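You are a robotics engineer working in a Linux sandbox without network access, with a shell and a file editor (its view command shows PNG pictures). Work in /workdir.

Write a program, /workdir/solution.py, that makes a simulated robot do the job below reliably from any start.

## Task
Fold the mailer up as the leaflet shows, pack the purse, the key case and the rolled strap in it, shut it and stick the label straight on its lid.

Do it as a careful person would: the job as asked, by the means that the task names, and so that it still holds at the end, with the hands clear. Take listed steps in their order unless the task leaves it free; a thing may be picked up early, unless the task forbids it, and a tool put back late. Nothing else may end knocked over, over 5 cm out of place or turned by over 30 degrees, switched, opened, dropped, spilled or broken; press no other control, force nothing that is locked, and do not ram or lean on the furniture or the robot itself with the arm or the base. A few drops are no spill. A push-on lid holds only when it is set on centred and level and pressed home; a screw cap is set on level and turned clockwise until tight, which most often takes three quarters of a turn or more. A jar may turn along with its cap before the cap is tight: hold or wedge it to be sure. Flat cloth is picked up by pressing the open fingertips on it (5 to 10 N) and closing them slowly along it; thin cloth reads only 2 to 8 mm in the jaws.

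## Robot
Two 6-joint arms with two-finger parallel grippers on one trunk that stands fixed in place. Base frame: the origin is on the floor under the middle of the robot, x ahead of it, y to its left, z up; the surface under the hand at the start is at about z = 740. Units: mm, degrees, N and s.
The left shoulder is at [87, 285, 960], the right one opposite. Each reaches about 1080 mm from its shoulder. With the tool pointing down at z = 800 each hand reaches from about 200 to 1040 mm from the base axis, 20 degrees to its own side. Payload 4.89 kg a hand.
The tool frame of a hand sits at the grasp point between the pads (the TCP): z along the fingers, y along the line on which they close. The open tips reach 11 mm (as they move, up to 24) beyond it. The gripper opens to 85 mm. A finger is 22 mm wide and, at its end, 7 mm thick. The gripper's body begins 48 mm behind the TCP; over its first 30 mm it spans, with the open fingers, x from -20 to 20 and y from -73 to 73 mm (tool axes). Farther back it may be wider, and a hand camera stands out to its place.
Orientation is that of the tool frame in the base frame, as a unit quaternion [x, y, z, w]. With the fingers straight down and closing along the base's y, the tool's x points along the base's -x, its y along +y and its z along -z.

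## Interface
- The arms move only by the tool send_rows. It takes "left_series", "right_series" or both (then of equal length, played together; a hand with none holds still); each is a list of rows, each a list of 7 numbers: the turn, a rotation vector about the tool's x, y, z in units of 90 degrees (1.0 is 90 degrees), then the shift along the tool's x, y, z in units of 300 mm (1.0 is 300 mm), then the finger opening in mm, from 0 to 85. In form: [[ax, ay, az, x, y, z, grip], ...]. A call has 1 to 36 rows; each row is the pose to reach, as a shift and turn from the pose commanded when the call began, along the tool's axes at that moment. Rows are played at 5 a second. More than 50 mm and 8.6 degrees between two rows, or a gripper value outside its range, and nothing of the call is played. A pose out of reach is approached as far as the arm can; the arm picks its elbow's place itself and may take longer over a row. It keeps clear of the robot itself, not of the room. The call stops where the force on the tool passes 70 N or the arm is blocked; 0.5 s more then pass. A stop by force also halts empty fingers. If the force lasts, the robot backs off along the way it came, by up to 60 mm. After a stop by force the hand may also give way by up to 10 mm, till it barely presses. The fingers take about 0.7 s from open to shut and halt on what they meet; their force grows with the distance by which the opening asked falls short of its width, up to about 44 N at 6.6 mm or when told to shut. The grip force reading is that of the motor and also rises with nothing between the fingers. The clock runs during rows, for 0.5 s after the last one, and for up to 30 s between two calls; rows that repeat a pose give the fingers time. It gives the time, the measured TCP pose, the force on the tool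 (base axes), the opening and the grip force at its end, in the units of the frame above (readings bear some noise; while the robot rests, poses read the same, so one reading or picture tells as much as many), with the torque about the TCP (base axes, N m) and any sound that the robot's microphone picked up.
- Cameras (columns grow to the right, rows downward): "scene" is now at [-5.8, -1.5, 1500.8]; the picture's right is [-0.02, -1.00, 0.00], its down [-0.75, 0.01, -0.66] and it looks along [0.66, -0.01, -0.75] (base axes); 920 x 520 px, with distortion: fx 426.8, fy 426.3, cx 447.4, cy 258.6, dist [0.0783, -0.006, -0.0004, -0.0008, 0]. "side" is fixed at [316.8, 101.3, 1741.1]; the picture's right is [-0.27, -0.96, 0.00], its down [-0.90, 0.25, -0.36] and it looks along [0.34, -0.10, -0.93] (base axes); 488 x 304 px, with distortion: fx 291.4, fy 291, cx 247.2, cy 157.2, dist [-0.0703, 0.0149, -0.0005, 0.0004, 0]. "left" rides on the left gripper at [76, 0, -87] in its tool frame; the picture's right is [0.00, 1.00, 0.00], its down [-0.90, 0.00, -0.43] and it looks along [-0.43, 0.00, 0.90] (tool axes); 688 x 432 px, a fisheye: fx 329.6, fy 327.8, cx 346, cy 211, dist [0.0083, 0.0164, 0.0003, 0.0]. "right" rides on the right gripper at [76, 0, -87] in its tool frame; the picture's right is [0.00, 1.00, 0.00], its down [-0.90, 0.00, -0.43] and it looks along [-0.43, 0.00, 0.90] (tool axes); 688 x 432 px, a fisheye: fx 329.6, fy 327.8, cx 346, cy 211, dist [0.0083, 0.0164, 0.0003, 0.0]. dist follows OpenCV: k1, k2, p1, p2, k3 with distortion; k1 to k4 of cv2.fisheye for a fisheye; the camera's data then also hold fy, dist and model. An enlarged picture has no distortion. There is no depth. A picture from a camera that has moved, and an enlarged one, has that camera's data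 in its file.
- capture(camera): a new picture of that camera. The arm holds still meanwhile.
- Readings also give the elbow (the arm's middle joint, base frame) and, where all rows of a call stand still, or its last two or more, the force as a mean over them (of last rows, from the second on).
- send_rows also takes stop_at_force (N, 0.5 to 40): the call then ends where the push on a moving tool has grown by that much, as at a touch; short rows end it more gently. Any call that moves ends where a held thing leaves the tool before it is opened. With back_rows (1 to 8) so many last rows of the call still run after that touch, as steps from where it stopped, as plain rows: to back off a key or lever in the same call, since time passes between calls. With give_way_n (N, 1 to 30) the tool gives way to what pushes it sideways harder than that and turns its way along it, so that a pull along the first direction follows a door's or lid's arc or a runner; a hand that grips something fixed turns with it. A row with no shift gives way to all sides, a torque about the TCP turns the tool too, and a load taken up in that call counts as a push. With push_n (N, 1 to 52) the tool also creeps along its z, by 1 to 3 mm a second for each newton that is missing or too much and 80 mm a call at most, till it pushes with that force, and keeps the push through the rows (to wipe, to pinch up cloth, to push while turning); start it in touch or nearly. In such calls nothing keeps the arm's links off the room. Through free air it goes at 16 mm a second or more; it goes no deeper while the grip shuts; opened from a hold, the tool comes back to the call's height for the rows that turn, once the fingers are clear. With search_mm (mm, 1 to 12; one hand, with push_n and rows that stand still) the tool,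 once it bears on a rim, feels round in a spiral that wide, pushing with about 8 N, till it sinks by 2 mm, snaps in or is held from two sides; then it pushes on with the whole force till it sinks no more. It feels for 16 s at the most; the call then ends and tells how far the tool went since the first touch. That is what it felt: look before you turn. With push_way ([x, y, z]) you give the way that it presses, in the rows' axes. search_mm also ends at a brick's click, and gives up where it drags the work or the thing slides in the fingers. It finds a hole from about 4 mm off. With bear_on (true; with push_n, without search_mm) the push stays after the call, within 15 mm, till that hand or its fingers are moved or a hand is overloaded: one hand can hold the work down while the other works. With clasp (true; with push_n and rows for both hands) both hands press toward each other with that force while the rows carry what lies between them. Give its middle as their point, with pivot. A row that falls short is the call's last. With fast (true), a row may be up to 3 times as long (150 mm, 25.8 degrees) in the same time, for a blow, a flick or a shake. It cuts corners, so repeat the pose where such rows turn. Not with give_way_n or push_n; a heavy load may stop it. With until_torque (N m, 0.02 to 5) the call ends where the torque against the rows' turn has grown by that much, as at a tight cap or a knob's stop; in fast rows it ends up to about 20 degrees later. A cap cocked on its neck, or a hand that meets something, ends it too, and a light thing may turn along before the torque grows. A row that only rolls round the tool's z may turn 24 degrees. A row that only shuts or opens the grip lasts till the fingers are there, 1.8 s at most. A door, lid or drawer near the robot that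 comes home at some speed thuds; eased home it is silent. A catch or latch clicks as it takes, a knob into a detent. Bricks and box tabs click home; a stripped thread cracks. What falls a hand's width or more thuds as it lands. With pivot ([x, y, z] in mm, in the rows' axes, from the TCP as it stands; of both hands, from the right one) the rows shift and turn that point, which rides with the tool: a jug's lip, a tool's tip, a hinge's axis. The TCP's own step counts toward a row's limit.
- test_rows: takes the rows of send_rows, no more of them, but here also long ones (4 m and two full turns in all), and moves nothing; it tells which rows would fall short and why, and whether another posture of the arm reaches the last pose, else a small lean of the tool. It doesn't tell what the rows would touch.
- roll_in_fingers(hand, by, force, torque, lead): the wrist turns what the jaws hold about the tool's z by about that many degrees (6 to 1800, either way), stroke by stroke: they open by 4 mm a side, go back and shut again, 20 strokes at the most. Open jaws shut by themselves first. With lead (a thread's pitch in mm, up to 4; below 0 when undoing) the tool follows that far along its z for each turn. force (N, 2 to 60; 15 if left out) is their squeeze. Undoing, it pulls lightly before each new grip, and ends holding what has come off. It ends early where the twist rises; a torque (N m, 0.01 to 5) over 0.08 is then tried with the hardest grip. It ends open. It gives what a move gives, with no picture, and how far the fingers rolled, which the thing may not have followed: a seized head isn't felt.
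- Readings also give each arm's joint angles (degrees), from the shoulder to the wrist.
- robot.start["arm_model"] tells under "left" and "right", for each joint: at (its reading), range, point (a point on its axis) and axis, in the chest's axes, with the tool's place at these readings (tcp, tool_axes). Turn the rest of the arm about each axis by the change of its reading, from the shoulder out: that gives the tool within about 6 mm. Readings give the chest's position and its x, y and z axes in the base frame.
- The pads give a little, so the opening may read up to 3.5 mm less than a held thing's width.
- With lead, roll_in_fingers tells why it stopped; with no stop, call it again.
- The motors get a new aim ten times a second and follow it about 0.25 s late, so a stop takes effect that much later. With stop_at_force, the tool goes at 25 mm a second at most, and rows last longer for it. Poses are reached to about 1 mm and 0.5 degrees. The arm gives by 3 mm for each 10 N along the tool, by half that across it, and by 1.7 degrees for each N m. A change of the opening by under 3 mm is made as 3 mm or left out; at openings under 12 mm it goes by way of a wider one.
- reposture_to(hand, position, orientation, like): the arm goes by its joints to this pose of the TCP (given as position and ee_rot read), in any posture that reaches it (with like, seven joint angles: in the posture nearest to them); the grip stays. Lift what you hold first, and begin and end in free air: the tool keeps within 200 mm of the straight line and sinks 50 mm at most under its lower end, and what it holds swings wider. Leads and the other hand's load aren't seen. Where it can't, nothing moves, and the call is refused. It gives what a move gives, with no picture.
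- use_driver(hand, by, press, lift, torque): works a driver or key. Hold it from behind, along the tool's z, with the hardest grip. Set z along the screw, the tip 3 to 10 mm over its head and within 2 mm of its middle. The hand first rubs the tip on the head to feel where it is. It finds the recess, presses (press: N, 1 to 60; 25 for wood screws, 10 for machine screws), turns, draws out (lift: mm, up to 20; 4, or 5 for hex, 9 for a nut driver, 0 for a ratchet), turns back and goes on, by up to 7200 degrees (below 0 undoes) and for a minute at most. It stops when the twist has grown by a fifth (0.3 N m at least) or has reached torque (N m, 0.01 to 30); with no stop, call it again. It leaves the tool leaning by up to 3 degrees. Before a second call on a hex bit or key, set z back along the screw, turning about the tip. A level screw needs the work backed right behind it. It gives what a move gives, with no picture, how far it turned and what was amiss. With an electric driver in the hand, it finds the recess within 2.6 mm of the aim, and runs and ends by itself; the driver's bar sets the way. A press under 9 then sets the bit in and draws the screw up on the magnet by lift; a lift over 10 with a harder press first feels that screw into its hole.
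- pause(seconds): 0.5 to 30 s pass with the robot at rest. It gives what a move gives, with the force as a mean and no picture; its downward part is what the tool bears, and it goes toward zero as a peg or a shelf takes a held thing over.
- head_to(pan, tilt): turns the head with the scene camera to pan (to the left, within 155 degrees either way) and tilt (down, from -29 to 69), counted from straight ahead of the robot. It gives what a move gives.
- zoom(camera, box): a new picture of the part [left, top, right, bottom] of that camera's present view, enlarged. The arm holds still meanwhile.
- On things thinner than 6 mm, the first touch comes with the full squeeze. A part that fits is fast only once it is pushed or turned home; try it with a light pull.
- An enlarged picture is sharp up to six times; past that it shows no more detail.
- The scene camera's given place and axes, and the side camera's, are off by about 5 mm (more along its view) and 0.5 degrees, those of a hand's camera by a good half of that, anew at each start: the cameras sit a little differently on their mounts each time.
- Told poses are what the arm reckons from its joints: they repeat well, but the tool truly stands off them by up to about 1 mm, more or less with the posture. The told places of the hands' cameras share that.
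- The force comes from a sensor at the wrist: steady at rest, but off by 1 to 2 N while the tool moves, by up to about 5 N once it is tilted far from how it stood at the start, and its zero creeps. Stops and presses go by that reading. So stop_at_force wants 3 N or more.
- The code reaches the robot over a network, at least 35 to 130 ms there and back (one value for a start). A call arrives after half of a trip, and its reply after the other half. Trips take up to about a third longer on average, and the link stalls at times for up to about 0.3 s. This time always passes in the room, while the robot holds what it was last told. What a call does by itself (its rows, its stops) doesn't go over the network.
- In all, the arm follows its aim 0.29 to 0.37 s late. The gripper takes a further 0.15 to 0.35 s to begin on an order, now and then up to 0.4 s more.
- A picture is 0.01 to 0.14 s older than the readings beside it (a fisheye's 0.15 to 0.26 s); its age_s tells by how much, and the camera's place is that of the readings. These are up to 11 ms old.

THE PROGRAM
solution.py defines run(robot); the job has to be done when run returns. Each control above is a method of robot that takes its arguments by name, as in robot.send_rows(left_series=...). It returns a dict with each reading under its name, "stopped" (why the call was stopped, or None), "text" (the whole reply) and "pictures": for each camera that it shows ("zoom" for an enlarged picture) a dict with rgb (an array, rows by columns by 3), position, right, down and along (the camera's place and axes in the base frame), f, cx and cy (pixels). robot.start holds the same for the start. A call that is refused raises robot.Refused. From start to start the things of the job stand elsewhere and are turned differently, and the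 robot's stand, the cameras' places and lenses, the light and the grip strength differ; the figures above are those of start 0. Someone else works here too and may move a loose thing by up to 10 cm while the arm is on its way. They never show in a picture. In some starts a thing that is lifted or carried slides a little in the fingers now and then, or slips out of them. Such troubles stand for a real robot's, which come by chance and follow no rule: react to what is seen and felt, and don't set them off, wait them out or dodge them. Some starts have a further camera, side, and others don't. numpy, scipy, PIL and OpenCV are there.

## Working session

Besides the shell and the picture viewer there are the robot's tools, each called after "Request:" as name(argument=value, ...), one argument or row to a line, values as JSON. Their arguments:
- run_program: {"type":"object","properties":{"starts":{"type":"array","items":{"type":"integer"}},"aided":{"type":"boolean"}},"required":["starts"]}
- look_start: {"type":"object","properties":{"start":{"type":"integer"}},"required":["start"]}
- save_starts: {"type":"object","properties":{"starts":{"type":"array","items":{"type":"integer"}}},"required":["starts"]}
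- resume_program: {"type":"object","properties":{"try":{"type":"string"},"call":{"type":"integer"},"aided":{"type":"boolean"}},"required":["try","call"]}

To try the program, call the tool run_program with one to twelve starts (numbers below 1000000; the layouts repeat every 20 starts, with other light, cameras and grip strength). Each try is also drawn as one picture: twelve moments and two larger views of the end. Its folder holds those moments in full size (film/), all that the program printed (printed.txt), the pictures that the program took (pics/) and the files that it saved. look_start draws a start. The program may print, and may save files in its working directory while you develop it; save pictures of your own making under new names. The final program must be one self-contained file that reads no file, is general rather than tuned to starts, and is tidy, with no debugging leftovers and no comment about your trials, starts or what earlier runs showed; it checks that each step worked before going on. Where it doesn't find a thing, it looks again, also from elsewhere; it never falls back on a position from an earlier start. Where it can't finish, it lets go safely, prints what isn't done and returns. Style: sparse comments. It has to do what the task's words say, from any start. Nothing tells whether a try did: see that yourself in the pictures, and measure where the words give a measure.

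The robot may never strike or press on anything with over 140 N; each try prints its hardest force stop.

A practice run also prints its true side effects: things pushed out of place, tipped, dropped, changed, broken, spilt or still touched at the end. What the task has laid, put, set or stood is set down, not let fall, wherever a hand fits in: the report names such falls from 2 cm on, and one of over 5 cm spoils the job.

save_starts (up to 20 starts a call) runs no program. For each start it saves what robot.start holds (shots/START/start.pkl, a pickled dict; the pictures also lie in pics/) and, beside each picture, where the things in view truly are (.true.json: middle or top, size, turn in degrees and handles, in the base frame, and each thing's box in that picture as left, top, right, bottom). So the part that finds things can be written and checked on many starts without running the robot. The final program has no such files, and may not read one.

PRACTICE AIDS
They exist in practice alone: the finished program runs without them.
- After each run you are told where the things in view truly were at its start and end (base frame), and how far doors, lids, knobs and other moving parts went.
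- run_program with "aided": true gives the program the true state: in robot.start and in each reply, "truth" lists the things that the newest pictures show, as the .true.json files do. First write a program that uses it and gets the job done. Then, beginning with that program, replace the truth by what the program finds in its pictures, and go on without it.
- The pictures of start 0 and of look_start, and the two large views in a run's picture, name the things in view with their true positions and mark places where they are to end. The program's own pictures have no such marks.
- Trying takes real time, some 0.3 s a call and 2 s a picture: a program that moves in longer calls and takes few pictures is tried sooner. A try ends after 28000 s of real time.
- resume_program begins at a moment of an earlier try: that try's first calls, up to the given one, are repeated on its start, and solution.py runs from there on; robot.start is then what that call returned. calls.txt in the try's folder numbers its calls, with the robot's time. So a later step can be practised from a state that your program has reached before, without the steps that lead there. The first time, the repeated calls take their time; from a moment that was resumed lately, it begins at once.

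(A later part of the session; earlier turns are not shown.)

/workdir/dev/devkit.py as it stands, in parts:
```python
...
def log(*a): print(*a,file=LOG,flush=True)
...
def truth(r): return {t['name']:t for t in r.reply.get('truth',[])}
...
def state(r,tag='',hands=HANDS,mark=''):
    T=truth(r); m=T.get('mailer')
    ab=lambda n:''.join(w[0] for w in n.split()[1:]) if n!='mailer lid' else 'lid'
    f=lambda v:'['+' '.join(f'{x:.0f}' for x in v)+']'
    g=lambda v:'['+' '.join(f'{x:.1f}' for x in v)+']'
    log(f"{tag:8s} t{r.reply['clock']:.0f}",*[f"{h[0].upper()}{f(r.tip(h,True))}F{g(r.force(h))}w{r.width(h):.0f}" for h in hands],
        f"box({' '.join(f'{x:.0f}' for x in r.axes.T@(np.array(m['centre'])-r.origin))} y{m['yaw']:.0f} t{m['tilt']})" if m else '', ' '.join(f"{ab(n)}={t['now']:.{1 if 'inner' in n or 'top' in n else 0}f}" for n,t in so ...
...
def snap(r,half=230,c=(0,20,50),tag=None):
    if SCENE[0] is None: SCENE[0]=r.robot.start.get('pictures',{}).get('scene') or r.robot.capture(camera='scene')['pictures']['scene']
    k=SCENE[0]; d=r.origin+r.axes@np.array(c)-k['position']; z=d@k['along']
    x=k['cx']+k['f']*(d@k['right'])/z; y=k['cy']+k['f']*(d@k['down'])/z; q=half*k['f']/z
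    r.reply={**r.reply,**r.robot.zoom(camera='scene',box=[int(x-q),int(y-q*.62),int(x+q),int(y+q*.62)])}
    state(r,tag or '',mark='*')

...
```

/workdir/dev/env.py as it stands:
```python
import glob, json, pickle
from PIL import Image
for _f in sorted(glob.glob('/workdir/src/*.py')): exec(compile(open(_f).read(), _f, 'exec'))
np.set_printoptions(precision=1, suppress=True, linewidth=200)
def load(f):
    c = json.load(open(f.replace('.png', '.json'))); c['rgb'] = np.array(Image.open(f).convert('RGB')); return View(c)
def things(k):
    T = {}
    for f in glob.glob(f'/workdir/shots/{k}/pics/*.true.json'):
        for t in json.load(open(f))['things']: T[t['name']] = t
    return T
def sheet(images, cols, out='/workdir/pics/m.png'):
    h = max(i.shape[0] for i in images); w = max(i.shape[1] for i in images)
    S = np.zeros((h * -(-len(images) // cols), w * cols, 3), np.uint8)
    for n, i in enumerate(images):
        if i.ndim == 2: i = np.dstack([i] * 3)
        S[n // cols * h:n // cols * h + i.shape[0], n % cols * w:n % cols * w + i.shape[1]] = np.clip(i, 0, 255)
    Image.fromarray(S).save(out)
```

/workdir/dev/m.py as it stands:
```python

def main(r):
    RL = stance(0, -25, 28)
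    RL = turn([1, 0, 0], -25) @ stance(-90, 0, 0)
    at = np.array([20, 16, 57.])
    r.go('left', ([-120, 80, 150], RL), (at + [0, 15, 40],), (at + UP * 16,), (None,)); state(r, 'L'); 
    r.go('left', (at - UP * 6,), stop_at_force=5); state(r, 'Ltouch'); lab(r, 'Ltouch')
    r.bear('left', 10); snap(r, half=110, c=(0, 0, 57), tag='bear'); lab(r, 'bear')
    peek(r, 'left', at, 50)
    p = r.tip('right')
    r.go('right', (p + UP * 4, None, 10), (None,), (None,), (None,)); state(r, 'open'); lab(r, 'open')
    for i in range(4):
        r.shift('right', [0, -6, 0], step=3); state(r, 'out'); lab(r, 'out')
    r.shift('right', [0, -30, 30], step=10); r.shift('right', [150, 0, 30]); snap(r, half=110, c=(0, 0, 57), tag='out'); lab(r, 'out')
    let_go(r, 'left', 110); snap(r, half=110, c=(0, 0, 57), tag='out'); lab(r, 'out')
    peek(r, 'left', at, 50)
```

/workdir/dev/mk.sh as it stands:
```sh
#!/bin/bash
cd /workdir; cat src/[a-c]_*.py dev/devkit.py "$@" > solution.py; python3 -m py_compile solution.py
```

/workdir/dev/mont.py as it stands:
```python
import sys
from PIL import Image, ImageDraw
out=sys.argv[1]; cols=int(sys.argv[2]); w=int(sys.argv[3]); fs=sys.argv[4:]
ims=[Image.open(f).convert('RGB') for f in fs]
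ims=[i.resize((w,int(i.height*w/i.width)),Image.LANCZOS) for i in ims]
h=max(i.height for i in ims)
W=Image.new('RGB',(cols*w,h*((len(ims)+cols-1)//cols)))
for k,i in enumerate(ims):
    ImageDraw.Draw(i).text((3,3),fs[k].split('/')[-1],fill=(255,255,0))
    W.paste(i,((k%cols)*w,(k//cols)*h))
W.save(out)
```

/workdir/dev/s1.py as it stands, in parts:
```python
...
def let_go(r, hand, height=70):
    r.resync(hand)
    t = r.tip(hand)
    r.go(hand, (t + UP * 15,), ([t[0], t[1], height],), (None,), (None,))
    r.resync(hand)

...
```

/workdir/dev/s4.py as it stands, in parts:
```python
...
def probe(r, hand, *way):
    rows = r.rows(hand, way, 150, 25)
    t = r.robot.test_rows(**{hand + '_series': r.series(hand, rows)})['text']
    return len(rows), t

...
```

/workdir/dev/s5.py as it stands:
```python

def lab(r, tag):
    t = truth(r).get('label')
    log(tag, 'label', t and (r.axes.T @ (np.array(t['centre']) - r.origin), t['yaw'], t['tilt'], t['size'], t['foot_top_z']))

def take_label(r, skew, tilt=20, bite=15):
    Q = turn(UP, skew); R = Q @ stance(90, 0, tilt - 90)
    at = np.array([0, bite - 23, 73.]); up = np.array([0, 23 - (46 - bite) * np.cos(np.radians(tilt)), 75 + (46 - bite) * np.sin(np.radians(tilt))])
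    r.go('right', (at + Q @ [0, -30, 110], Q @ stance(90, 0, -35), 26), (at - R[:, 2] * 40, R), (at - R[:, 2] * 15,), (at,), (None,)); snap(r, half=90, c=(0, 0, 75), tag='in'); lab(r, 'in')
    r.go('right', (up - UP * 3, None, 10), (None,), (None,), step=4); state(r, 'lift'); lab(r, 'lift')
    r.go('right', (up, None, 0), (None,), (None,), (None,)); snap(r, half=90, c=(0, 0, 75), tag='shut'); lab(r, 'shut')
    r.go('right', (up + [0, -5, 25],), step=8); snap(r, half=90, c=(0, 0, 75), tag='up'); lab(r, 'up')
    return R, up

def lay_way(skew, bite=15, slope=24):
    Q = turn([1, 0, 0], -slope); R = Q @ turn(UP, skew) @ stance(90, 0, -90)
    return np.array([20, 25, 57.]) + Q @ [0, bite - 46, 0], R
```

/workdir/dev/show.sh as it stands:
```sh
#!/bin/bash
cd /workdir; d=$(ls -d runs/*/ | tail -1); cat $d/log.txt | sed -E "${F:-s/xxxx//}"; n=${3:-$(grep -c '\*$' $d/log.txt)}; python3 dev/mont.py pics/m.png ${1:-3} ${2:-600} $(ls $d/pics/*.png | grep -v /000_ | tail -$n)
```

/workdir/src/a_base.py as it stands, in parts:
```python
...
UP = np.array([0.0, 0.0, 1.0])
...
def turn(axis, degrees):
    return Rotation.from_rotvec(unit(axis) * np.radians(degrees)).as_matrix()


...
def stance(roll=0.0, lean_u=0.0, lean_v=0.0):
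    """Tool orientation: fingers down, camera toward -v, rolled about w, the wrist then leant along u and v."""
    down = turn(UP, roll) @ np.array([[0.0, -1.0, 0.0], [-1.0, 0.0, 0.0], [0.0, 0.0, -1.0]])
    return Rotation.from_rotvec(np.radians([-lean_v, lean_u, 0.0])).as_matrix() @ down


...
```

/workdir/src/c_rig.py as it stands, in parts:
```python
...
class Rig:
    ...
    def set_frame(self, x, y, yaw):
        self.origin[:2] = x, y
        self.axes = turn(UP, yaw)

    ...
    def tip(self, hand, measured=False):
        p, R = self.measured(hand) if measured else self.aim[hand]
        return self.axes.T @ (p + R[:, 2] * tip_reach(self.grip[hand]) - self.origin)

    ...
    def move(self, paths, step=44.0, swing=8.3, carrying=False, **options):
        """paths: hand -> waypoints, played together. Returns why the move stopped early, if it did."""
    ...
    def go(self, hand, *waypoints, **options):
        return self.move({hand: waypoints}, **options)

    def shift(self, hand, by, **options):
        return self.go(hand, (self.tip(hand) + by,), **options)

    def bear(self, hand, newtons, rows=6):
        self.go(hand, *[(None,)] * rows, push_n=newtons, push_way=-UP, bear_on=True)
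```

```bash
cd /workdir && d=$(ls -d runs/*/ | tail -1); sed -E 's/ [a-z]+=.*//' $d/log.txt; python3 dev/mont.py pics/m.png 3 560 $(ls $d/pics/*zoom.png | tail -5)
```

```text
start    t442 L[-200 59 150]F[0.3 0.1 0.0]w0 R[20 -4 69]F[-1.2 -3.1 -1.0]w0 
L        t445 L[20 16 73]F[0.7 0.5 0.2]w0 R[21 -4 69]F[-1.3 -3.0 -1.5]w0 
   > stopped in row 1 (left hand): the force on the tool changed by as much as was asked; the commanded pose now lies on the row's line, as far along as the tool got
Ltouch   t446 L[20 16 59]F[1.0 0.4 1.7]w0 R[21 -4 68]F[-1.1 -2.6 -2.0]w0 
Ltouch label (array([20.1,  3.7, 67. ]), -88.0, 33, [80.0, 46.0, 0.0], [797.0, 816.0])
bear     t448 L[20 16 58]F[-0.1 -4.2 10.5]w0 R[21 -3 68]F[-1.8 -0.5 -5.2]w0 
bear label (array([20.1,  4.7, 67. ]), -88.0, 37, [80.0, 46.0, 0.0], [797.0, 817.0])
peek     t448 L[20 16 58]F[-0.1 -4.2 10.5]w0 R[21 -3 68]F[-1.8 -0.5 -5.2]w0 
open     t451 L[21 17 57]F[-0.5 -2.2 9.7]w0 R[21 -4 73]F[-1.3 -2.9 -1.7]w10 
open label (array([21.1,  4.6, 67. ]), -86.0, 39, [80.0, 46.0, 0.0], [796.0, 818.0])
out      t452 L[21 17 57]F[-0.1 -2.4 9.6]w0 R[21 -9 73]F[-0.9 -2.7 -1.5]w10 
out label (array([21.1,  3.6, 65. ]), -86.0, 25, [80.0, 46.0, 0.0], [796.0, 814.0])
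out      t453 L[21 17 57]F[-0.5 -2.1 9.7]w0 R[21 -16 73]F[-1.2 -3.0 -1.0]w10 
out label (array([21. ,  2.6, 63. ]), -86.0, 14, [80.0, 46.0, 0.0], [796.0, 810.0])
out      t454 L[21 17 57]F[0.1 -2.0 10.0]w0 R[20 -21 72]F[-1.0 -2.7 -1.5]w10 
out label (array([21. ,  1.6, 59. ]), -86.0, 9, [80.0, 46.0, 0.0], [796.0, 802.0])
out      t455 L[21 17 57]F[-0.1 -2.3 10.4]w0 R[20 -28 73]F[-1.1 -3.3 -1.6]w10 
out label (array([21. ,  1.6, 59. ]), -86.0, 9, [80.0, 46.0, 0.0], [796.0, 802.0])
out      t459 L[21 17 57]F[-0.5 -1.9 10.5]w0 R[170 -58 133]F[-1.4 -3.0 -1.6]w10 
out label (array([21. ,  1.6, 59. ]), -86.0, 9, [80.0, 46.0, 0.0], [796.0, 801.0])
out      t460 L[20 16 106]F[1.1 0.4 -0.2]w0 R[170 -58 133]F[-1.5 -3.2 -1.6]w10 
out label (array([21. ,  1.6, 56. ]), -86.0, 3, [80.0, 46.0, 0.0], [795.0, 798.0])
peek     t460 L[20 16 106]F[1.1 0.4 -0.2]w0 R[170 -58 133]F[-1.5 -3.2 -1.6]w10 
```

View /workdir/pics/m.png

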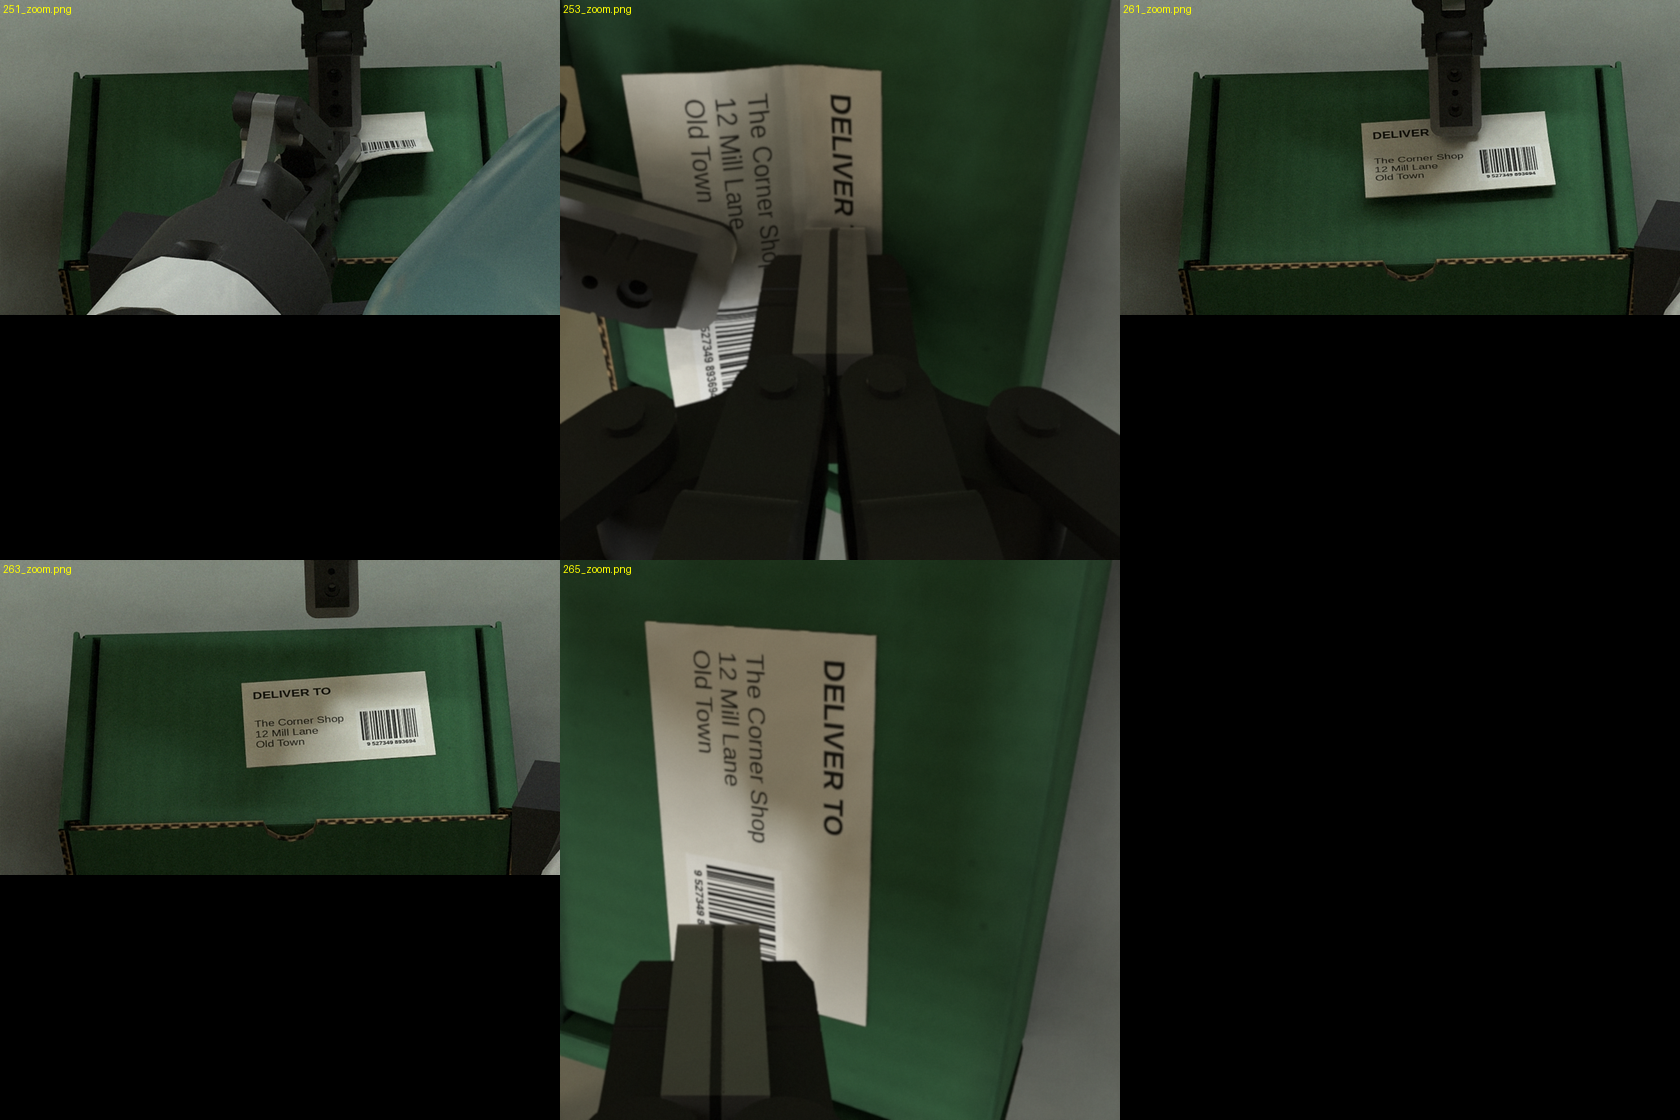

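```bash
cd /workdir
python3 - <<'EOF'
import json
L=json.load(open('dev/layouts.json'))
P=[(k,*L[str(k)]['T']['label']['centre'][:2],L[str(k)]['T']['label']['yaw']) for k in range(20)]
open('dev/m.py','w').write('''
P = %r
def main(r):
    r.set_frame(600, -250, -90); r.go('right', ([0, 0, 200], stance(90), 30))
    def ask(*way):
        n, t = probe(r, 'right', *way); return 'ok ' if 'every row' in t else 'j4 ' if 'joint 4' in t else 'bod' if 'body' in t else t[30:90]
    for k, x, y, yaw in P:
        r.set_frame(x, y, yaw); out = []
        for tilt in (25, 32, 40):
            for skew in (0, -12, -24):
                R = turn([1, 0, 0], -tilt) @ turn(UP, skew) @ stance(90, 0, -90); at = np.array([0, -10, 73.])
                out.append(ask(([0, -20, 160], stance(90, 0, -40)), (at - R[:, 2] * 25, R), (at,)))
            out.append('|')
        log(k, x, y, yaw, *out)
    for x in (465, 500, 540, 580):
        for y in (100, -100):
            r.set_frame(x, y, -90); out = []
            for tilt in (25, 32, 40):
                for skew in (0, -12, -24):
                    R = turn([1, 0, 0], -tilt) @ turn(UP, skew) @ stance(90, 0, -90)
                    out.append(ask(([20, -12, 160], stance(90, 0, -50)), ([20, -8, 100], R), ([20, -8, 66],), ([20, -33, 72],)))
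                out.append('|')
            log(x, y, *out)
''' % P)
EOF
dev/mk.sh dev/s1.py dev/s2.py dev/s3.py dev/s4.py dev/m.py
```

```text
(no output)
```

Request:
resume_program(
  try="047_start0",
  call=177,
  aided=true,
)

```text
start 0: the program ran to its end; ended at 463 s after 253 calls; force stops 0; side effects: none; picture: runs/054_start0/film.png
truly, at the start (base frame, mm): mailer middle [637.0, 42.0, 741.0], turned -81.0 degrees; purse middle [617.0, 347.0, 758.0], turned -77.0 degrees; mailer inside top [641.0, 43.0, 743.0], turned -81.0 degrees; key case middle [702.0, 357.0, 758.0], turned -88.0 degrees; rolled strap middle [786.0, 366.0, 759.0], turned 97.0 degrees; label middle [633.0, -272.0, 815.0], turned -82.0 degrees; label feeder middle [692.0, -263.0, 777.0], turned -82.0 degrees; mailer right inner wall middle [665.0, -138.0, 741.0], turned to 0.0 degrees (shut 90.0, open 0.0); mailer right wall top middle [660.0, -108.0, 741.0], turned to 0.0 degrees (shut 90.0, open 0.0); mailer right front ear middle [575.0, -82.0, 741.0], turned to -0.0 degrees (shut 90.0, open 0.0); mailer right outer wall middle [655.0, -77.0, 741.0], turned to -0.0 degrees (shut 90.0, open 0.0); mailer right back ear middle [734.0, -58.0, 741.0], turned to 0.0 degrees (shut 90.0, open 0.0); mailer front wall middle [557.0, 30.0, 741.0], turned to -0.0 degrees (shut 90.0, open 0.0); mailer left inner wall middle [610.0, 222.0, 741.0], turned to 0.0 degrees (shut 90.0, open 0.0); order board middle [702.0, 357.0, 744.0], turned -83.0 degrees; mailer right lid wing middle [813.0, -34.0, 741.0], turned to 0.0 degrees (shut 90.0, open 0.0)
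truly, at the end (base frame, mm): mailer middle [608.0, 25.0, 741.0], turned -89.0 degrees; label middle [633.0, -272.0, 815.0], turned -82.0 degrees; mailer back wall middle [662.0, 26.0, 769.0], turned to 91.1 degrees (shut 90.0, open 0.0); mailer left back ear middle [637.0, 115.0, 767.0], turned to 89.5 degrees (shut 90.0, open 0.0); mailer lid middle [609.0, 25.0, 794.0], turned to 91.4 degrees (shut 90.0, open 0.0); mailer left lid wing middle [608.0, 105.0, 774.0], turned to 95.2 degrees (shut 90.0, open 0.0); mailer left wall top middle [607.0, 115.0, 797.0], turned to 85.7 degrees (shut 90.0, open 0.0); mailer left inner wall middle [607.0, 111.0, 770.0], turned to 93.6 degrees (shut 90.0, open 0.0); mailer left outer wall middle [607.0, 119.0, 769.0], turned to 89.5 degrees (shut 90.0, open 0.0); mailer right wall top middle [609.0, -65.0, 797.0], turned to 80.3 degrees (shut 90.0, open 0.0); mailer right inner wall middle [609.0, -61.0, 771.0], turned to 98.9 degrees (shut 90.0, open 0.0); mailer right outer wall middle [609.0, -69.0, 769.0], turned to 89.6 degrees (shut 90.0, open 0.0); mailer front wall middle [554.0, 24.0, 769.0], turned to 89.3 degrees (shut 90.0, open 0.0); label feeder middle [692.0, -263.0, 777.0], turned -82.0 degrees; order board middle [703.0, 359.0, 744.0], turned -83.0 degrees; mailer leaflet middle [1068.0, -54.0, 873.0], turned -88.0 degrees
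truly, parts that move: mailer right inner wall turns from 90 (shut) to 0 (open) degrees: 0 at the start, 0 to 98.9 on the way, 98.9 at the end; mailer right wall top turns from 90 (shut) to 0 (open) degrees: 0 at the start, 0 to 80.3 on the way, 80.3 at the end; mailer right front ear turns from 90 (shut) to 0 (open) degrees: -0 at the start, -0 to -0 on the way, -0 at the end; mailer right outer wall turns from 90 (shut) to 0 (open) degrees: -0 at the start, -0 to 89.6 on the way, 89.6 at the end; mailer right back ear turns from 90 (shut) to 0 (open) degrees: 0 at the start, 0 to 0 on the way, 0 at the end; mailer front wall turns from 90 (shut) to 0 (open) degrees: -0 at the start, -0 to 89.3 on the way, 89.3 at the end; mailer left inner wall turns from 90 (shut) to 0 (open) degrees: 0 at the start, 0 to 93.6 on the way, 93.6 at the end; mailer right lid wing turns from 90 (shut) to 0 (open) degrees: 0 at the start, 0 to 0 on the way, 0 at the end
```

```bash
cd /workdir && d=$(ls -d runs/*/ | tail -1); cut -c1-130 $d/log.txt
```

```text
start    t426 L[-18 99 53]F[1.9 0.6 0.1]w0 R[199 -78 150]F[-1.3 -1.3 -0.8]w64 box(0 0 1 y-89 t0) bw=91 fw=89 lbe=90 liw=93.6 llw=9
0 633.0 -272.0 -82.0 ok  ok  ok  | ok  ok  ok  | ok  ok  ok  |
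1 788.0 -222.0 -101.0 ok  ok  ok  | ok  ok  ok  | ok  ok  ok  |
2 649.0 -373.0 -119.0 ok  ok  ok  | ok  ok  ok  | ok  ok  ok  |
3 642.0 -375.0 -70.0 ok  ok  ok  | ok  ok  ok  | ok  ok  ok  |
4 576.0 -242.0 -90.0 ok  ok  ok  | ok  ok  ok  | ok  ok  ok  |
5 607.0 -271.0 -106.0 ok  ok  ok  | ok  ok  ok  | ok  ok  ok  |
6 705.0 -266.0 -110.0 ok  ok  ok  | ok  ok  ok  | ok  ok  ok  |
7 688.0 -280.0 -76.0 ok  ok  ok  | ok  ok  ok  | ok  ok  ok  |
8 773.0 -428.0 -102.0 ok  ok  ok  | ok  ok  ok  | ok  ok  ok  |
9 588.0 -226.0 -96.0 ok  ok  ok  | ok  ok  ok  | ok  ok  ok  |
10 674.0 -359.0 -79.0 ok  ok  ok  | ok  ok  ok  | ok  ok  ok  |
11 596.0 -219.0 -103.0 ok  ok  ok  | ok  ok  ok  | ok  ok  ok  |
12 510.0 -365.0 -90.0 bod bod bod | bod bod ok  | bod bod ok  |
13 719.0 -238.0 -126.0 ok  ok  ok  | ok  ok  ok  | ok  ok  ok  |
14 752.0 -240.0 -94.0 ok  ok  ok  | ok  ok  ok  | ok  ok  ok  |
15 670.0 -239.0 -112.0 ok  ok  ok  | ok  ok  ok  | ok  ok  ok  |
16 593.0 -388.0 -91.0 ok  ok  ok  | ok  ok  ok  | ok  ok  ok  |
17 707.0 -266.0 -120.0 ok  ok  ok  | ok  ok  ok  | ok  ok  ok  |
18 627.0 -300.0 -91.0 ok  ok  ok  | ok  ok  ok  | ok  ok  ok  |
19 666.0 -299.0 -126.0 ok  ok  ok  | ok  ok  ok  | ok  ok  ok  |
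465 100 bod ok  ok  | ok  ok  ok  | ok  ok  ow 4 (row 4: the arm would meet the other arm; short by 15.0 |
465 -100 bod bod ok  | ok  ok  ok  | ok  ok  ok  |
500 100 bod ok  ok  | ok  ok  ok  | ok  ok  ow 4 (row 4: the arm would meet the other arm; short by 9.0  |
500 -100 bod bod ok  | ok  ok  ok  | ok  ok  ok  |
540 100 ok  ok  ok  | ok  ok  ok  | ok  ok  ok  |
540 -100 ok  ok  ok  | ok  ok  ok  | ok  ok  ok  |
580 100 ok  ok  ok  | ok  ok  ok  | ok  ok  ow 4, 5, 6 (row 4: the arm would meet the other arm; short b |
580 -100 ok  ok  ok  | ok  ok  ok  | ok  ok  ok  |
```

```bash
cd /workdir && cat > dev/s5.py <<'EOF'

def lab(r, tag):
    t = truth(r).get('label')
    log(tag, 'label', t and (r.axes.T @ (np.array(t['centre']) - r.origin), t['yaw'], t['tilt'], t['foot_top_z']))

def level(tilt, skew):
    return turn([1, 0, 0], -tilt) @ turn(UP, skew) @ stance(90, 0, -90)

def take_label(r, skew, tilt=32, bite=13):
    R = level(tilt, skew)
    at = np.array([0, bite - 23 + 1, 72.]); up = np.array([0, 23, 75.]) + turn([1, 0, 0], -tilt) @ [0, bite - 46, 0]
    r.go('right', ([0, -20, 160], stance(90, 0, -40), 30), (at - R[:, 2] * 30, R), (at - R[:, 2] * 12,), (at,), (None,)); snap(r, half=90, c=(0, 0, 75), tag='in'); lab(r, 'in')
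    r.go('right', (at + [0, 1, 9], None, 30), (up - UP * 3, None, 10), (None,), (None,), step=4); state(r, 'lift'); lab(r, 'lift')
    r.go('right', (up, None, 0), (None,), (None,), (None,)); snap(r, half=90, c=(0, 0, 75), tag='shut'); lab(r, 'shut')
    r.go('right', (up + [0, -5, 25],), step=8); snap(r, half=90, c=(0, 0, 75), tag='up'); lab(r, 'up')

def lay_label(r, skew, bite=13, slope=30):
    R = level(slope, skew); top = 55.8
    p = np.array([20, 25, top]) + turn([1, 0, 0], -slope) @ [0, bite - 46, 0]
    low = np.array([20, 25 - 15.3 - 15.2, top + 9.5])
    RL = stance(0, 0, 30); at = np.array([20, 13, top + 3])
    r.move({'right': [(r.tip('right') + UP * 10,), (p + UP * 60, R), (p + UP * 8,), (None,)], 'left': [([-100, 80, 150], RL, 44), (at + [0, 35, 45],)]}, carrying=True)
    snap(r, half=110, c=(0, 0, 57), tag='over'); lab(r, 'over')
    r.go('right', (p,), (low,), (None,), step=2, carrying=True); snap(r, half=110, c=(0, 0, 57), tag='touch'); lab(r, 'touch')
    r.go('left', (at + UP * 14,), (at + UP * 3,), (None,)); r.bear('left', 10); snap(r, half=110, c=(0, 0, 57), tag='bear'); lab(r, 'bear')
    out = -R[:, 2]
    r.go('right', (low + UP * 4.3 - [0, 2.5, 0], None, 10), (None,), (None,), (None,)); state(r, 'open'); lab(r, 'open')
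    r.shift('right', [0, -24, 3], step=3); state(r, 'out'); lab(r, 'out')
    r.go('right', ([30, -40, 110],), ([170, -40, 150], stance(90, 10), 0)); snap(r, half=110, c=(0, 0, 57), tag='out'); lab(r, 'out')
    let_go(r, 'left', 75); lab(r, 'off')
    for v in (2, -13):
        r.go('left', ([20, v, 75], stance()), ([20, v, top + 3],), (None,)); r.bear('left', 10, 4); state(r, 'dab'); let_go(r, 'left', 75); lab(r, 'dab')
    r.go('left', ([-90, 0, 90], stance(-90, -20), 0), ([-90, 0, 65],), (None,)); r.bear('left', 18); snap(r, half=110, c=(0, 0, 57), tag='hold')
    for v in (17, 2, -13):
        r.go('right', ([-12, v, 80], stance(0, 12)), ([-12, v, top + 3],), (None,))
        r.go('right', *[(None,)] * 4, ([52, v, top + 3],), step=8, push_n=8, push_way=-UP); state(r, 'rub'); lab(r, 'rub')
        let_go(r, 'right', 80)
    r.go('right', ([170, -40, 150],)); let_go(r, 'left', 150); snap(r, half=110, c=(0, 0, 57), tag='end'); lab(r, 'end')
EOF
cat > dev/m.py <<'EOF'

def main(r):
    r.go('left', ([-200, 60, 150], stance()))
    r.set_frame(633, -272, -82)
    take_label(r, 0)
    r.set_frame(*BOX)
    lay_label(r, 0)
EOF
dev/mk.sh dev/s1.py dev/s2.py dev/s3.py dev/s4.py dev/s5.py dev/m.py
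```

```text
(no output)
```

Request:
resume_program(
  try="047_start0",
  call=177,
  aided=true,
)

```text
start 0: the program ran to its end; ended at 496 s after 42 calls; force stops 0; side effects: none; picture: runs/055_start0/film.png
truly, at the start (base frame, mm): mailer middle [637.0, 42.0, 741.0], turned -81.0 degrees; purse middle [617.0, 347.0, 758.0], turned -77.0 degrees; mailer inside top [641.0, 43.0, 743.0], turned -81.0 degrees; key case middle [702.0, 357.0, 758.0], turned -88.0 degrees; rolled strap middle [786.0, 366.0, 759.0], turned 97.0 degrees; label middle [633.0, -272.0, 815.0], turned -82.0 degrees; label feeder middle [692.0, -263.0, 777.0], turned -82.0 degrees; mailer right inner wall middle [665.0, -138.0, 741.0], turned to 0.0 degrees (shut 90.0, open 0.0); mailer right wall top middle [660.0, -108.0, 741.0], turned to 0.0 degrees (shut 90.0, open 0.0); mailer right front ear middle [575.0, -82.0, 741.0], turned to -0.0 degrees (shut 90.0, open 0.0); mailer right outer wall middle [655.0, -77.0, 741.0], turned to -0.0 degrees (shut 90.0, open 0.0); mailer right back ear middle [734.0, -58.0, 741.0], turned to 0.0 degrees (shut 90.0, open 0.0); mailer front wall middle [557.0, 30.0, 741.0], turned to -0.0 degrees (shut 90.0, open 0.0); mailer left inner wall middle [610.0, 222.0, 741.0], turned to 0.0 degrees (shut 90.0, open 0.0); order board middle [702.0, 357.0, 744.0], turned -83.0 degrees; mailer right lid wing middle [813.0, -34.0, 741.0], turned to 0.0 degrees (shut 90.0, open 0.0)
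truly, at the end (base frame, mm): mailer middle [608.0, 25.0, 741.0], turned -90.0 degrees; label middle [611.0, 4.0, 796.0], turned -90.0 degrees; mailer left wall top middle [608.0, 115.0, 797.0], turned to 85.7 degrees (shut 90.0, open 0.0); mailer left lid wing middle [608.0, 105.0, 774.0], turned to 95.1 degrees (shut 90.0, open 0.0); mailer left inner wall middle [608.0, 111.0, 770.0], turned to 93.5 degrees (shut 90.0, open 0.0); mailer left outer wall middle [608.0, 118.0, 769.0], turned to 89.5 degrees (shut 90.0, open 0.0); mailer left front ear middle [577.0, 114.0, 768.0], turned to 89.5 degrees (shut 90.0, open 0.0); mailer left back ear middle [637.0, 115.0, 767.0], turned to 89.5 degrees (shut 90.0, open 0.0); mailer lid middle [609.0, 25.0, 794.0], turned to 91.5 degrees (shut 90.0, open 0.0); mailer right wall top middle [609.0, -66.0, 797.0], turned to 80.3 degrees (shut 90.0, open 0.0); mailer right front ear middle [578.0, -66.0, 768.0], turned to 89.5 degrees (shut 90.0, open 0.0); mailer right outer wall middle [609.0, -69.0, 769.0], turned to 89.6 degrees (shut 90.0, open 0.0); mailer right inner wall middle [609.0, -62.0, 771.0], turned to 98.9 degrees (shut 90.0, open 0.0); mailer right lid wing middle [609.0, -56.0, 774.0], turned to 94.4 degrees (shut 90.0, open 0.0); mailer tuck flap middle [557.0, 24.0, 768.0], turned to 88.0 degrees (shut 90.0, open 0.0); mailer front wall middle [554.0, 24.0, 769.0], turned to 89.4 degrees (shut 90.0, open 0.0)
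truly, parts that move: mailer right inner wall turns from 90 (shut) to 0 (open) degrees: 0 at the start, 0 to 98.9 on the way, 98.9 at the end; mailer right wall top turns from 90 (shut) to 0 (open) degrees: 0 at the start, 0 to 80.3 on the way, 80.3 at the end; mailer right front ear turns from 90 (shut) to 0 (open) degrees: -0 at the start, -0 to 89.5 on the way, 89.5 at the end; mailer right outer wall turns from 90 (shut) to 0 (open) degrees: -0 at the start, -0 to 89.6 on the way, 89.6 at the end; mailer right back ear turns from 90 (shut) to 0 (open) degrees: 0 at the start, 0 to 0 on the way, 0 at the end; mailer front wall turns from 90 (shut) to 0 (open) degrees: -0 at the start, -0 to 89.4 on the way, 89.4 at the end; mailer left inner wall turns from 90 (shut) to 0 (open) degrees: 0 at the start, 0 to 93.6 on the way, 93.5 at the end; mailer right lid wing turns from 90 (shut) to 0 (open) degrees: 0 at the start, 0 to 94.4 on the way, 94.4 at the end
```

```bash
cd /workdir && F='s/ [a-z]+=.*//' dev/show.sh 3 500
```

```text
start    t426 L[-18 99 53]F[1.9 0.6 0.1]w0 R[199 -78 150]F[-1.3 -1.3 -0.8]w64 box(0 0 1 y-89 t0)
in       t432 L[-489 100 150]F[0.5 0.0 -0.4]w0 R[-0 -9 72]F[-1.2 -2.3 -1.4]w30 box(-298 17 1 y-89 t0)
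in label (array([ 0.,  0., 75.]), -82.0, 0, [815.0, 816.0])
lift     t435 L[-489 100 150]F[0.6 0.2 -0.3]w0 R[0 -5 90]F[-1.6 -1.9 -1.7]w10 box(-298 17 1 y-89 t0)
lift label (array([ 0.4,  3. , 83. ]), -82.0, 16, [815.0, 831.0])
shut     t436 L[-489 100 150]F[0.3 -0.3 -0.6]w0 R[0 -5 93]F[-1.3 -2.2 -1.6]w0 box(-298 17 1 y-89 t0)
shut label (array([-0.4,  4.1, 87. ]), -82.0, 30, [815.0, 839.0])
up       t438 L[-489 100 150]F[0.8 -0.3 -0.3]w0 R[1 -10 118]F[-1.0 -2.4 -1.4]w0 box(-298 17 1 y-89 t0)
up label (array([ -0.1,  -1. , 111. ]), -82.0, 34, [838.0, 864.0])
over     t441 L[20 48 104]F[0.6 0.2 0.7]w44 R[20 -4 80]F[-1.0 -2.2 -0.9]w0 box(0 0 1 y-89 t0)
over label (array([20.1,  5.7, 73. ]), -89.0, 33, [800.0, 826.0])
touch    t444 L[20 48 104]F[0.2 0.4 0.6]w44 R[21 -6 65]F[-0.9 -2.2 -1.0]w0 box(0 0 1 y-89 t0)
touch label (array([20.1,  4.7, 64. ]), -89.0, 12, [797.0, 810.0])
bear     t448 L[20 13 62]F[-0.1 -2.0 10.8]w45 R[21 -6 65]F[-1.0 -0.5 -1.7]w0 box(0 0 1 y-89 t0)
bear label (array([20.1,  5.7, 63. ]), -89.0, 23, [796.0, 810.0])
open     t449 L[20 13 62]F[-0.1 -1.9 10.9]w45 R[20 -9 69]F[-0.9 -2.3 -1.7]w10 box(0 0 1 y-89 t0)
open label (array([20. ,  2.7, 63. ]), -90.0, 13, [796.0, 809.0])
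out      t452 L[20 13 62]F[-0.1 -2.0 10.0]w45 R[20 -33 73]F[-0.6 -2.3 -1.3]w10 box(0 0 1 y-89 t0)
out label (array([20. ,  2.7, 58. ]), -90.0, 8, [796.0, 801.0])
out      t454 L[20 13 62]F[0.1 -2.1 9.5]w45 R[170 -40 151]F[-0.9 0.2 -0.3]w0 box(0 0 1 y-89 t0)
out label (array([20. ,  2.7, 58. ]), -90.0, 8, [796.0, 801.0])
off label (array([20. ,  2.7, 56. ]), -90.0, 3, [795.0, 798.0])
dab      t460 L[20 2 56]F[-0.8 -2.3 9.5]w45 R[170 -40 150]F[-1.2 -0.3 -0.3]w0 box(0 0 1 y-89 t0)
dab label (array([20. ,  2.7, 56. ]), -90.0, 3, [795.0, 798.0])
dab      t464 L[19 -13 55]F[-1.6 -3.1 11.2]w45 R[170 -40 150]F[-1.2 -0.3 -0.1]w0 box(0 0 1 y-89 t0)
dab label (array([20. ,  2.7, 56. ]), -90.0, 3, [795.0, 798.0])
hold     t471 L[-90 -0 58]F[1.8 -3.5 16.8]w0 R[170 -40 151]F[-1.1 -0.2 -0.2]w0 box(0 0 1 y-89 t0)
rub      t478 L[-90 0 58]F[0.6 -3.3 18.4]w0 R[50 17 58]F[-5.5 0.4 8.1]w0 box(0 0 1 y-89 t0)
rub label (array([21. ,  2.6, 56. ]), -90.0, 3, [795.0, 797.0])
rub      t484 L[-90 0 58]F[0.3 -2.4 17.9]w0 R[51 3 57]F[-5.1 -0.3 6.7]w0 box(0 0 1 y-90 t0)
rub label (array([21. ,  2.6, 56. ]), -90.0, 3, [795.0, 797.0])
rub      t491 L[-90 1 58]F[0.6 -1.8 17.6]w0 R[50 -12 57]F[-5.1 -0.4 7.0]w0 box(0 0 1 y-90 t0)
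rub label (array([21. ,  2.6, 56. ]), -90.0, 3, [795.0, 797.0])
end      t496 L[-90 -0 142]F[0.8 0.4 -0.8]w0 R[170 -40 149]F[-1.0 -0.4 0.2]w0 box(0 0 1 y-90 t0)
end label (array([21. ,  2.6, 56. ]), -90.0, 3, [795.0, 797.0])
```

View /workdir/pics/m.png

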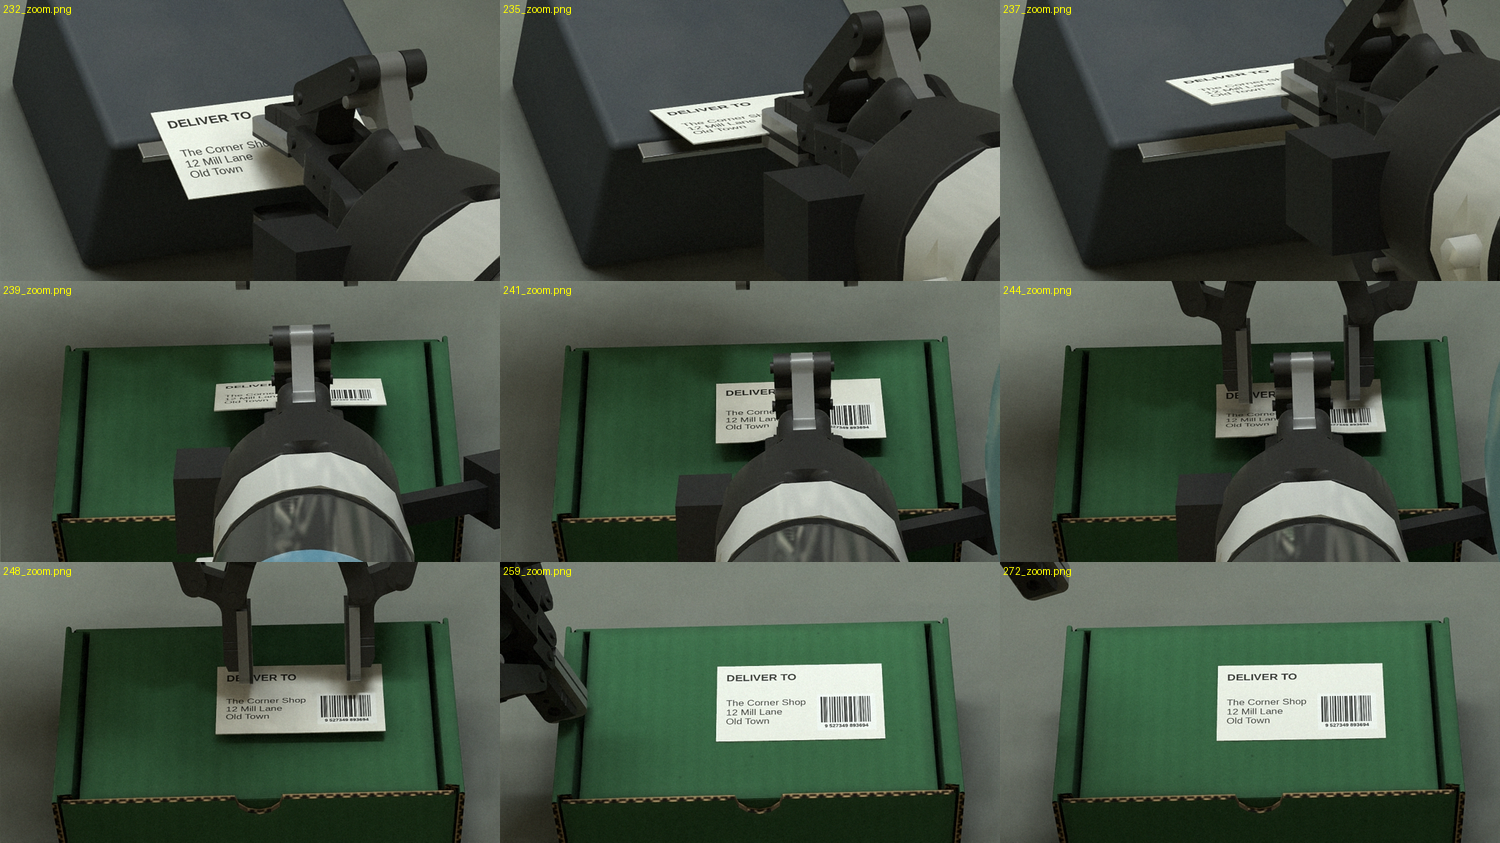

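```bash
cd /workdir
cat dev/t2.py; python3 - <<'EOF'
exec(open('/workdir/dev/env.py').read())
ims=[]
for k in range(20):
    v=load(f'shots/{k}/pics/000_scene.png'); ims.append(cv2.resize(v.rgb,(460,260),interpolation=cv2.INTER_AREA))
print([round(load(f'shots/{k}/pics/000_scene.png').focal[0]) for k in range(20)], {things(k)['mailer']['foot_top_z'][0] for k in range(20)})
sheet(ims,4)
EOF
```

```text
exec(open('/workdir/dev/env.py').read())
ims=[];L={}
for k in range(20):
    v=load(f'shots/{k}/pics/000_scene.png'); T=things(k)
    xs=np.arange(300,1000,1.); ys=np.arange(-600,600,4.)
    best=None
    g=cv2.cvtColor(v.rgb,cv2.COLOR_RGB2GRAY).astype(np.float32)
    for ang in np.arange(-4,4.1,.25):
        G=grid(xs,ys,740); G[...,0]+=G[...,1]*np.tan(np.radians(ang))
        I=np.log(v.sample(G,g)+5)
        d=np.median(I[6:]-I[:-6],axis=1)[:int(T['mailer']['centre'][0]-60-300)]
        i=d.argmax()
        if best is None or d[i]>best[0]: best=(d[i],xs[i+3],ang)
    xe=best[1]
    def corners(t):
        R=turn(UP,t['yaw']); a,b=t['size'][:2]
        return np.array([t['centre']+R@[x*a/2,y*b/2,0] for x,y in((1,1),(1,-1),(-1,-1),(-1,1))])[:,:2]
    if 'order board' not in T:
        a,b=np.array(T['purse']['centre']),np.array(T['rolled strap']['centre']); T['order board']=dict(centre=((a+b)/2).tolist(),size=[130,260,9],yaw=float(np.degrees(np.arctan2(*(b-a)[1::-1]))+90))
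    if 'label feeder' not in T:
        l=T['label']; T['label feeder']=dict(centre=(l['centre']+turn(UP,l['yaw'])@[0,59.5,-38]).tolist(),size=[120,118,75],yaw=l['yaw'])
    B,F,La=(corners(T[n]) for n in('order board','label feeder','label'))
    L[k]=dict(xe=xe,ang=best[2],board=B.tolist(),feeder=F.tolist(),label=La.tolist(),T=T)
    print(k,np.round(best,2),'mailer',T['mailer']['centre'][0]-xe,T['mailer']['centre'][1],'board ymin',B[:,1].min().round(),'xmin',(B[:,0].min()-xe).round(),'feeder ymax',F[:,1].max().round(),'at x',(F[F[:,1].argmax(),0]-xe).round(),'xmin',(F[:,0].min()-xe).round(),'label xmin',(La[:,0].min()-xe).round(),'gap',(B[:,1].min()-F[:,1].max()).round())
json.dump(L,open('dev/layouts.json','w'))
[427, 320, 357, 401, 318, 392, 354, 301, 312, 396, 365, 355, 302, 315, 349, 376, 300, 407, 359, 422] {740.0}
```

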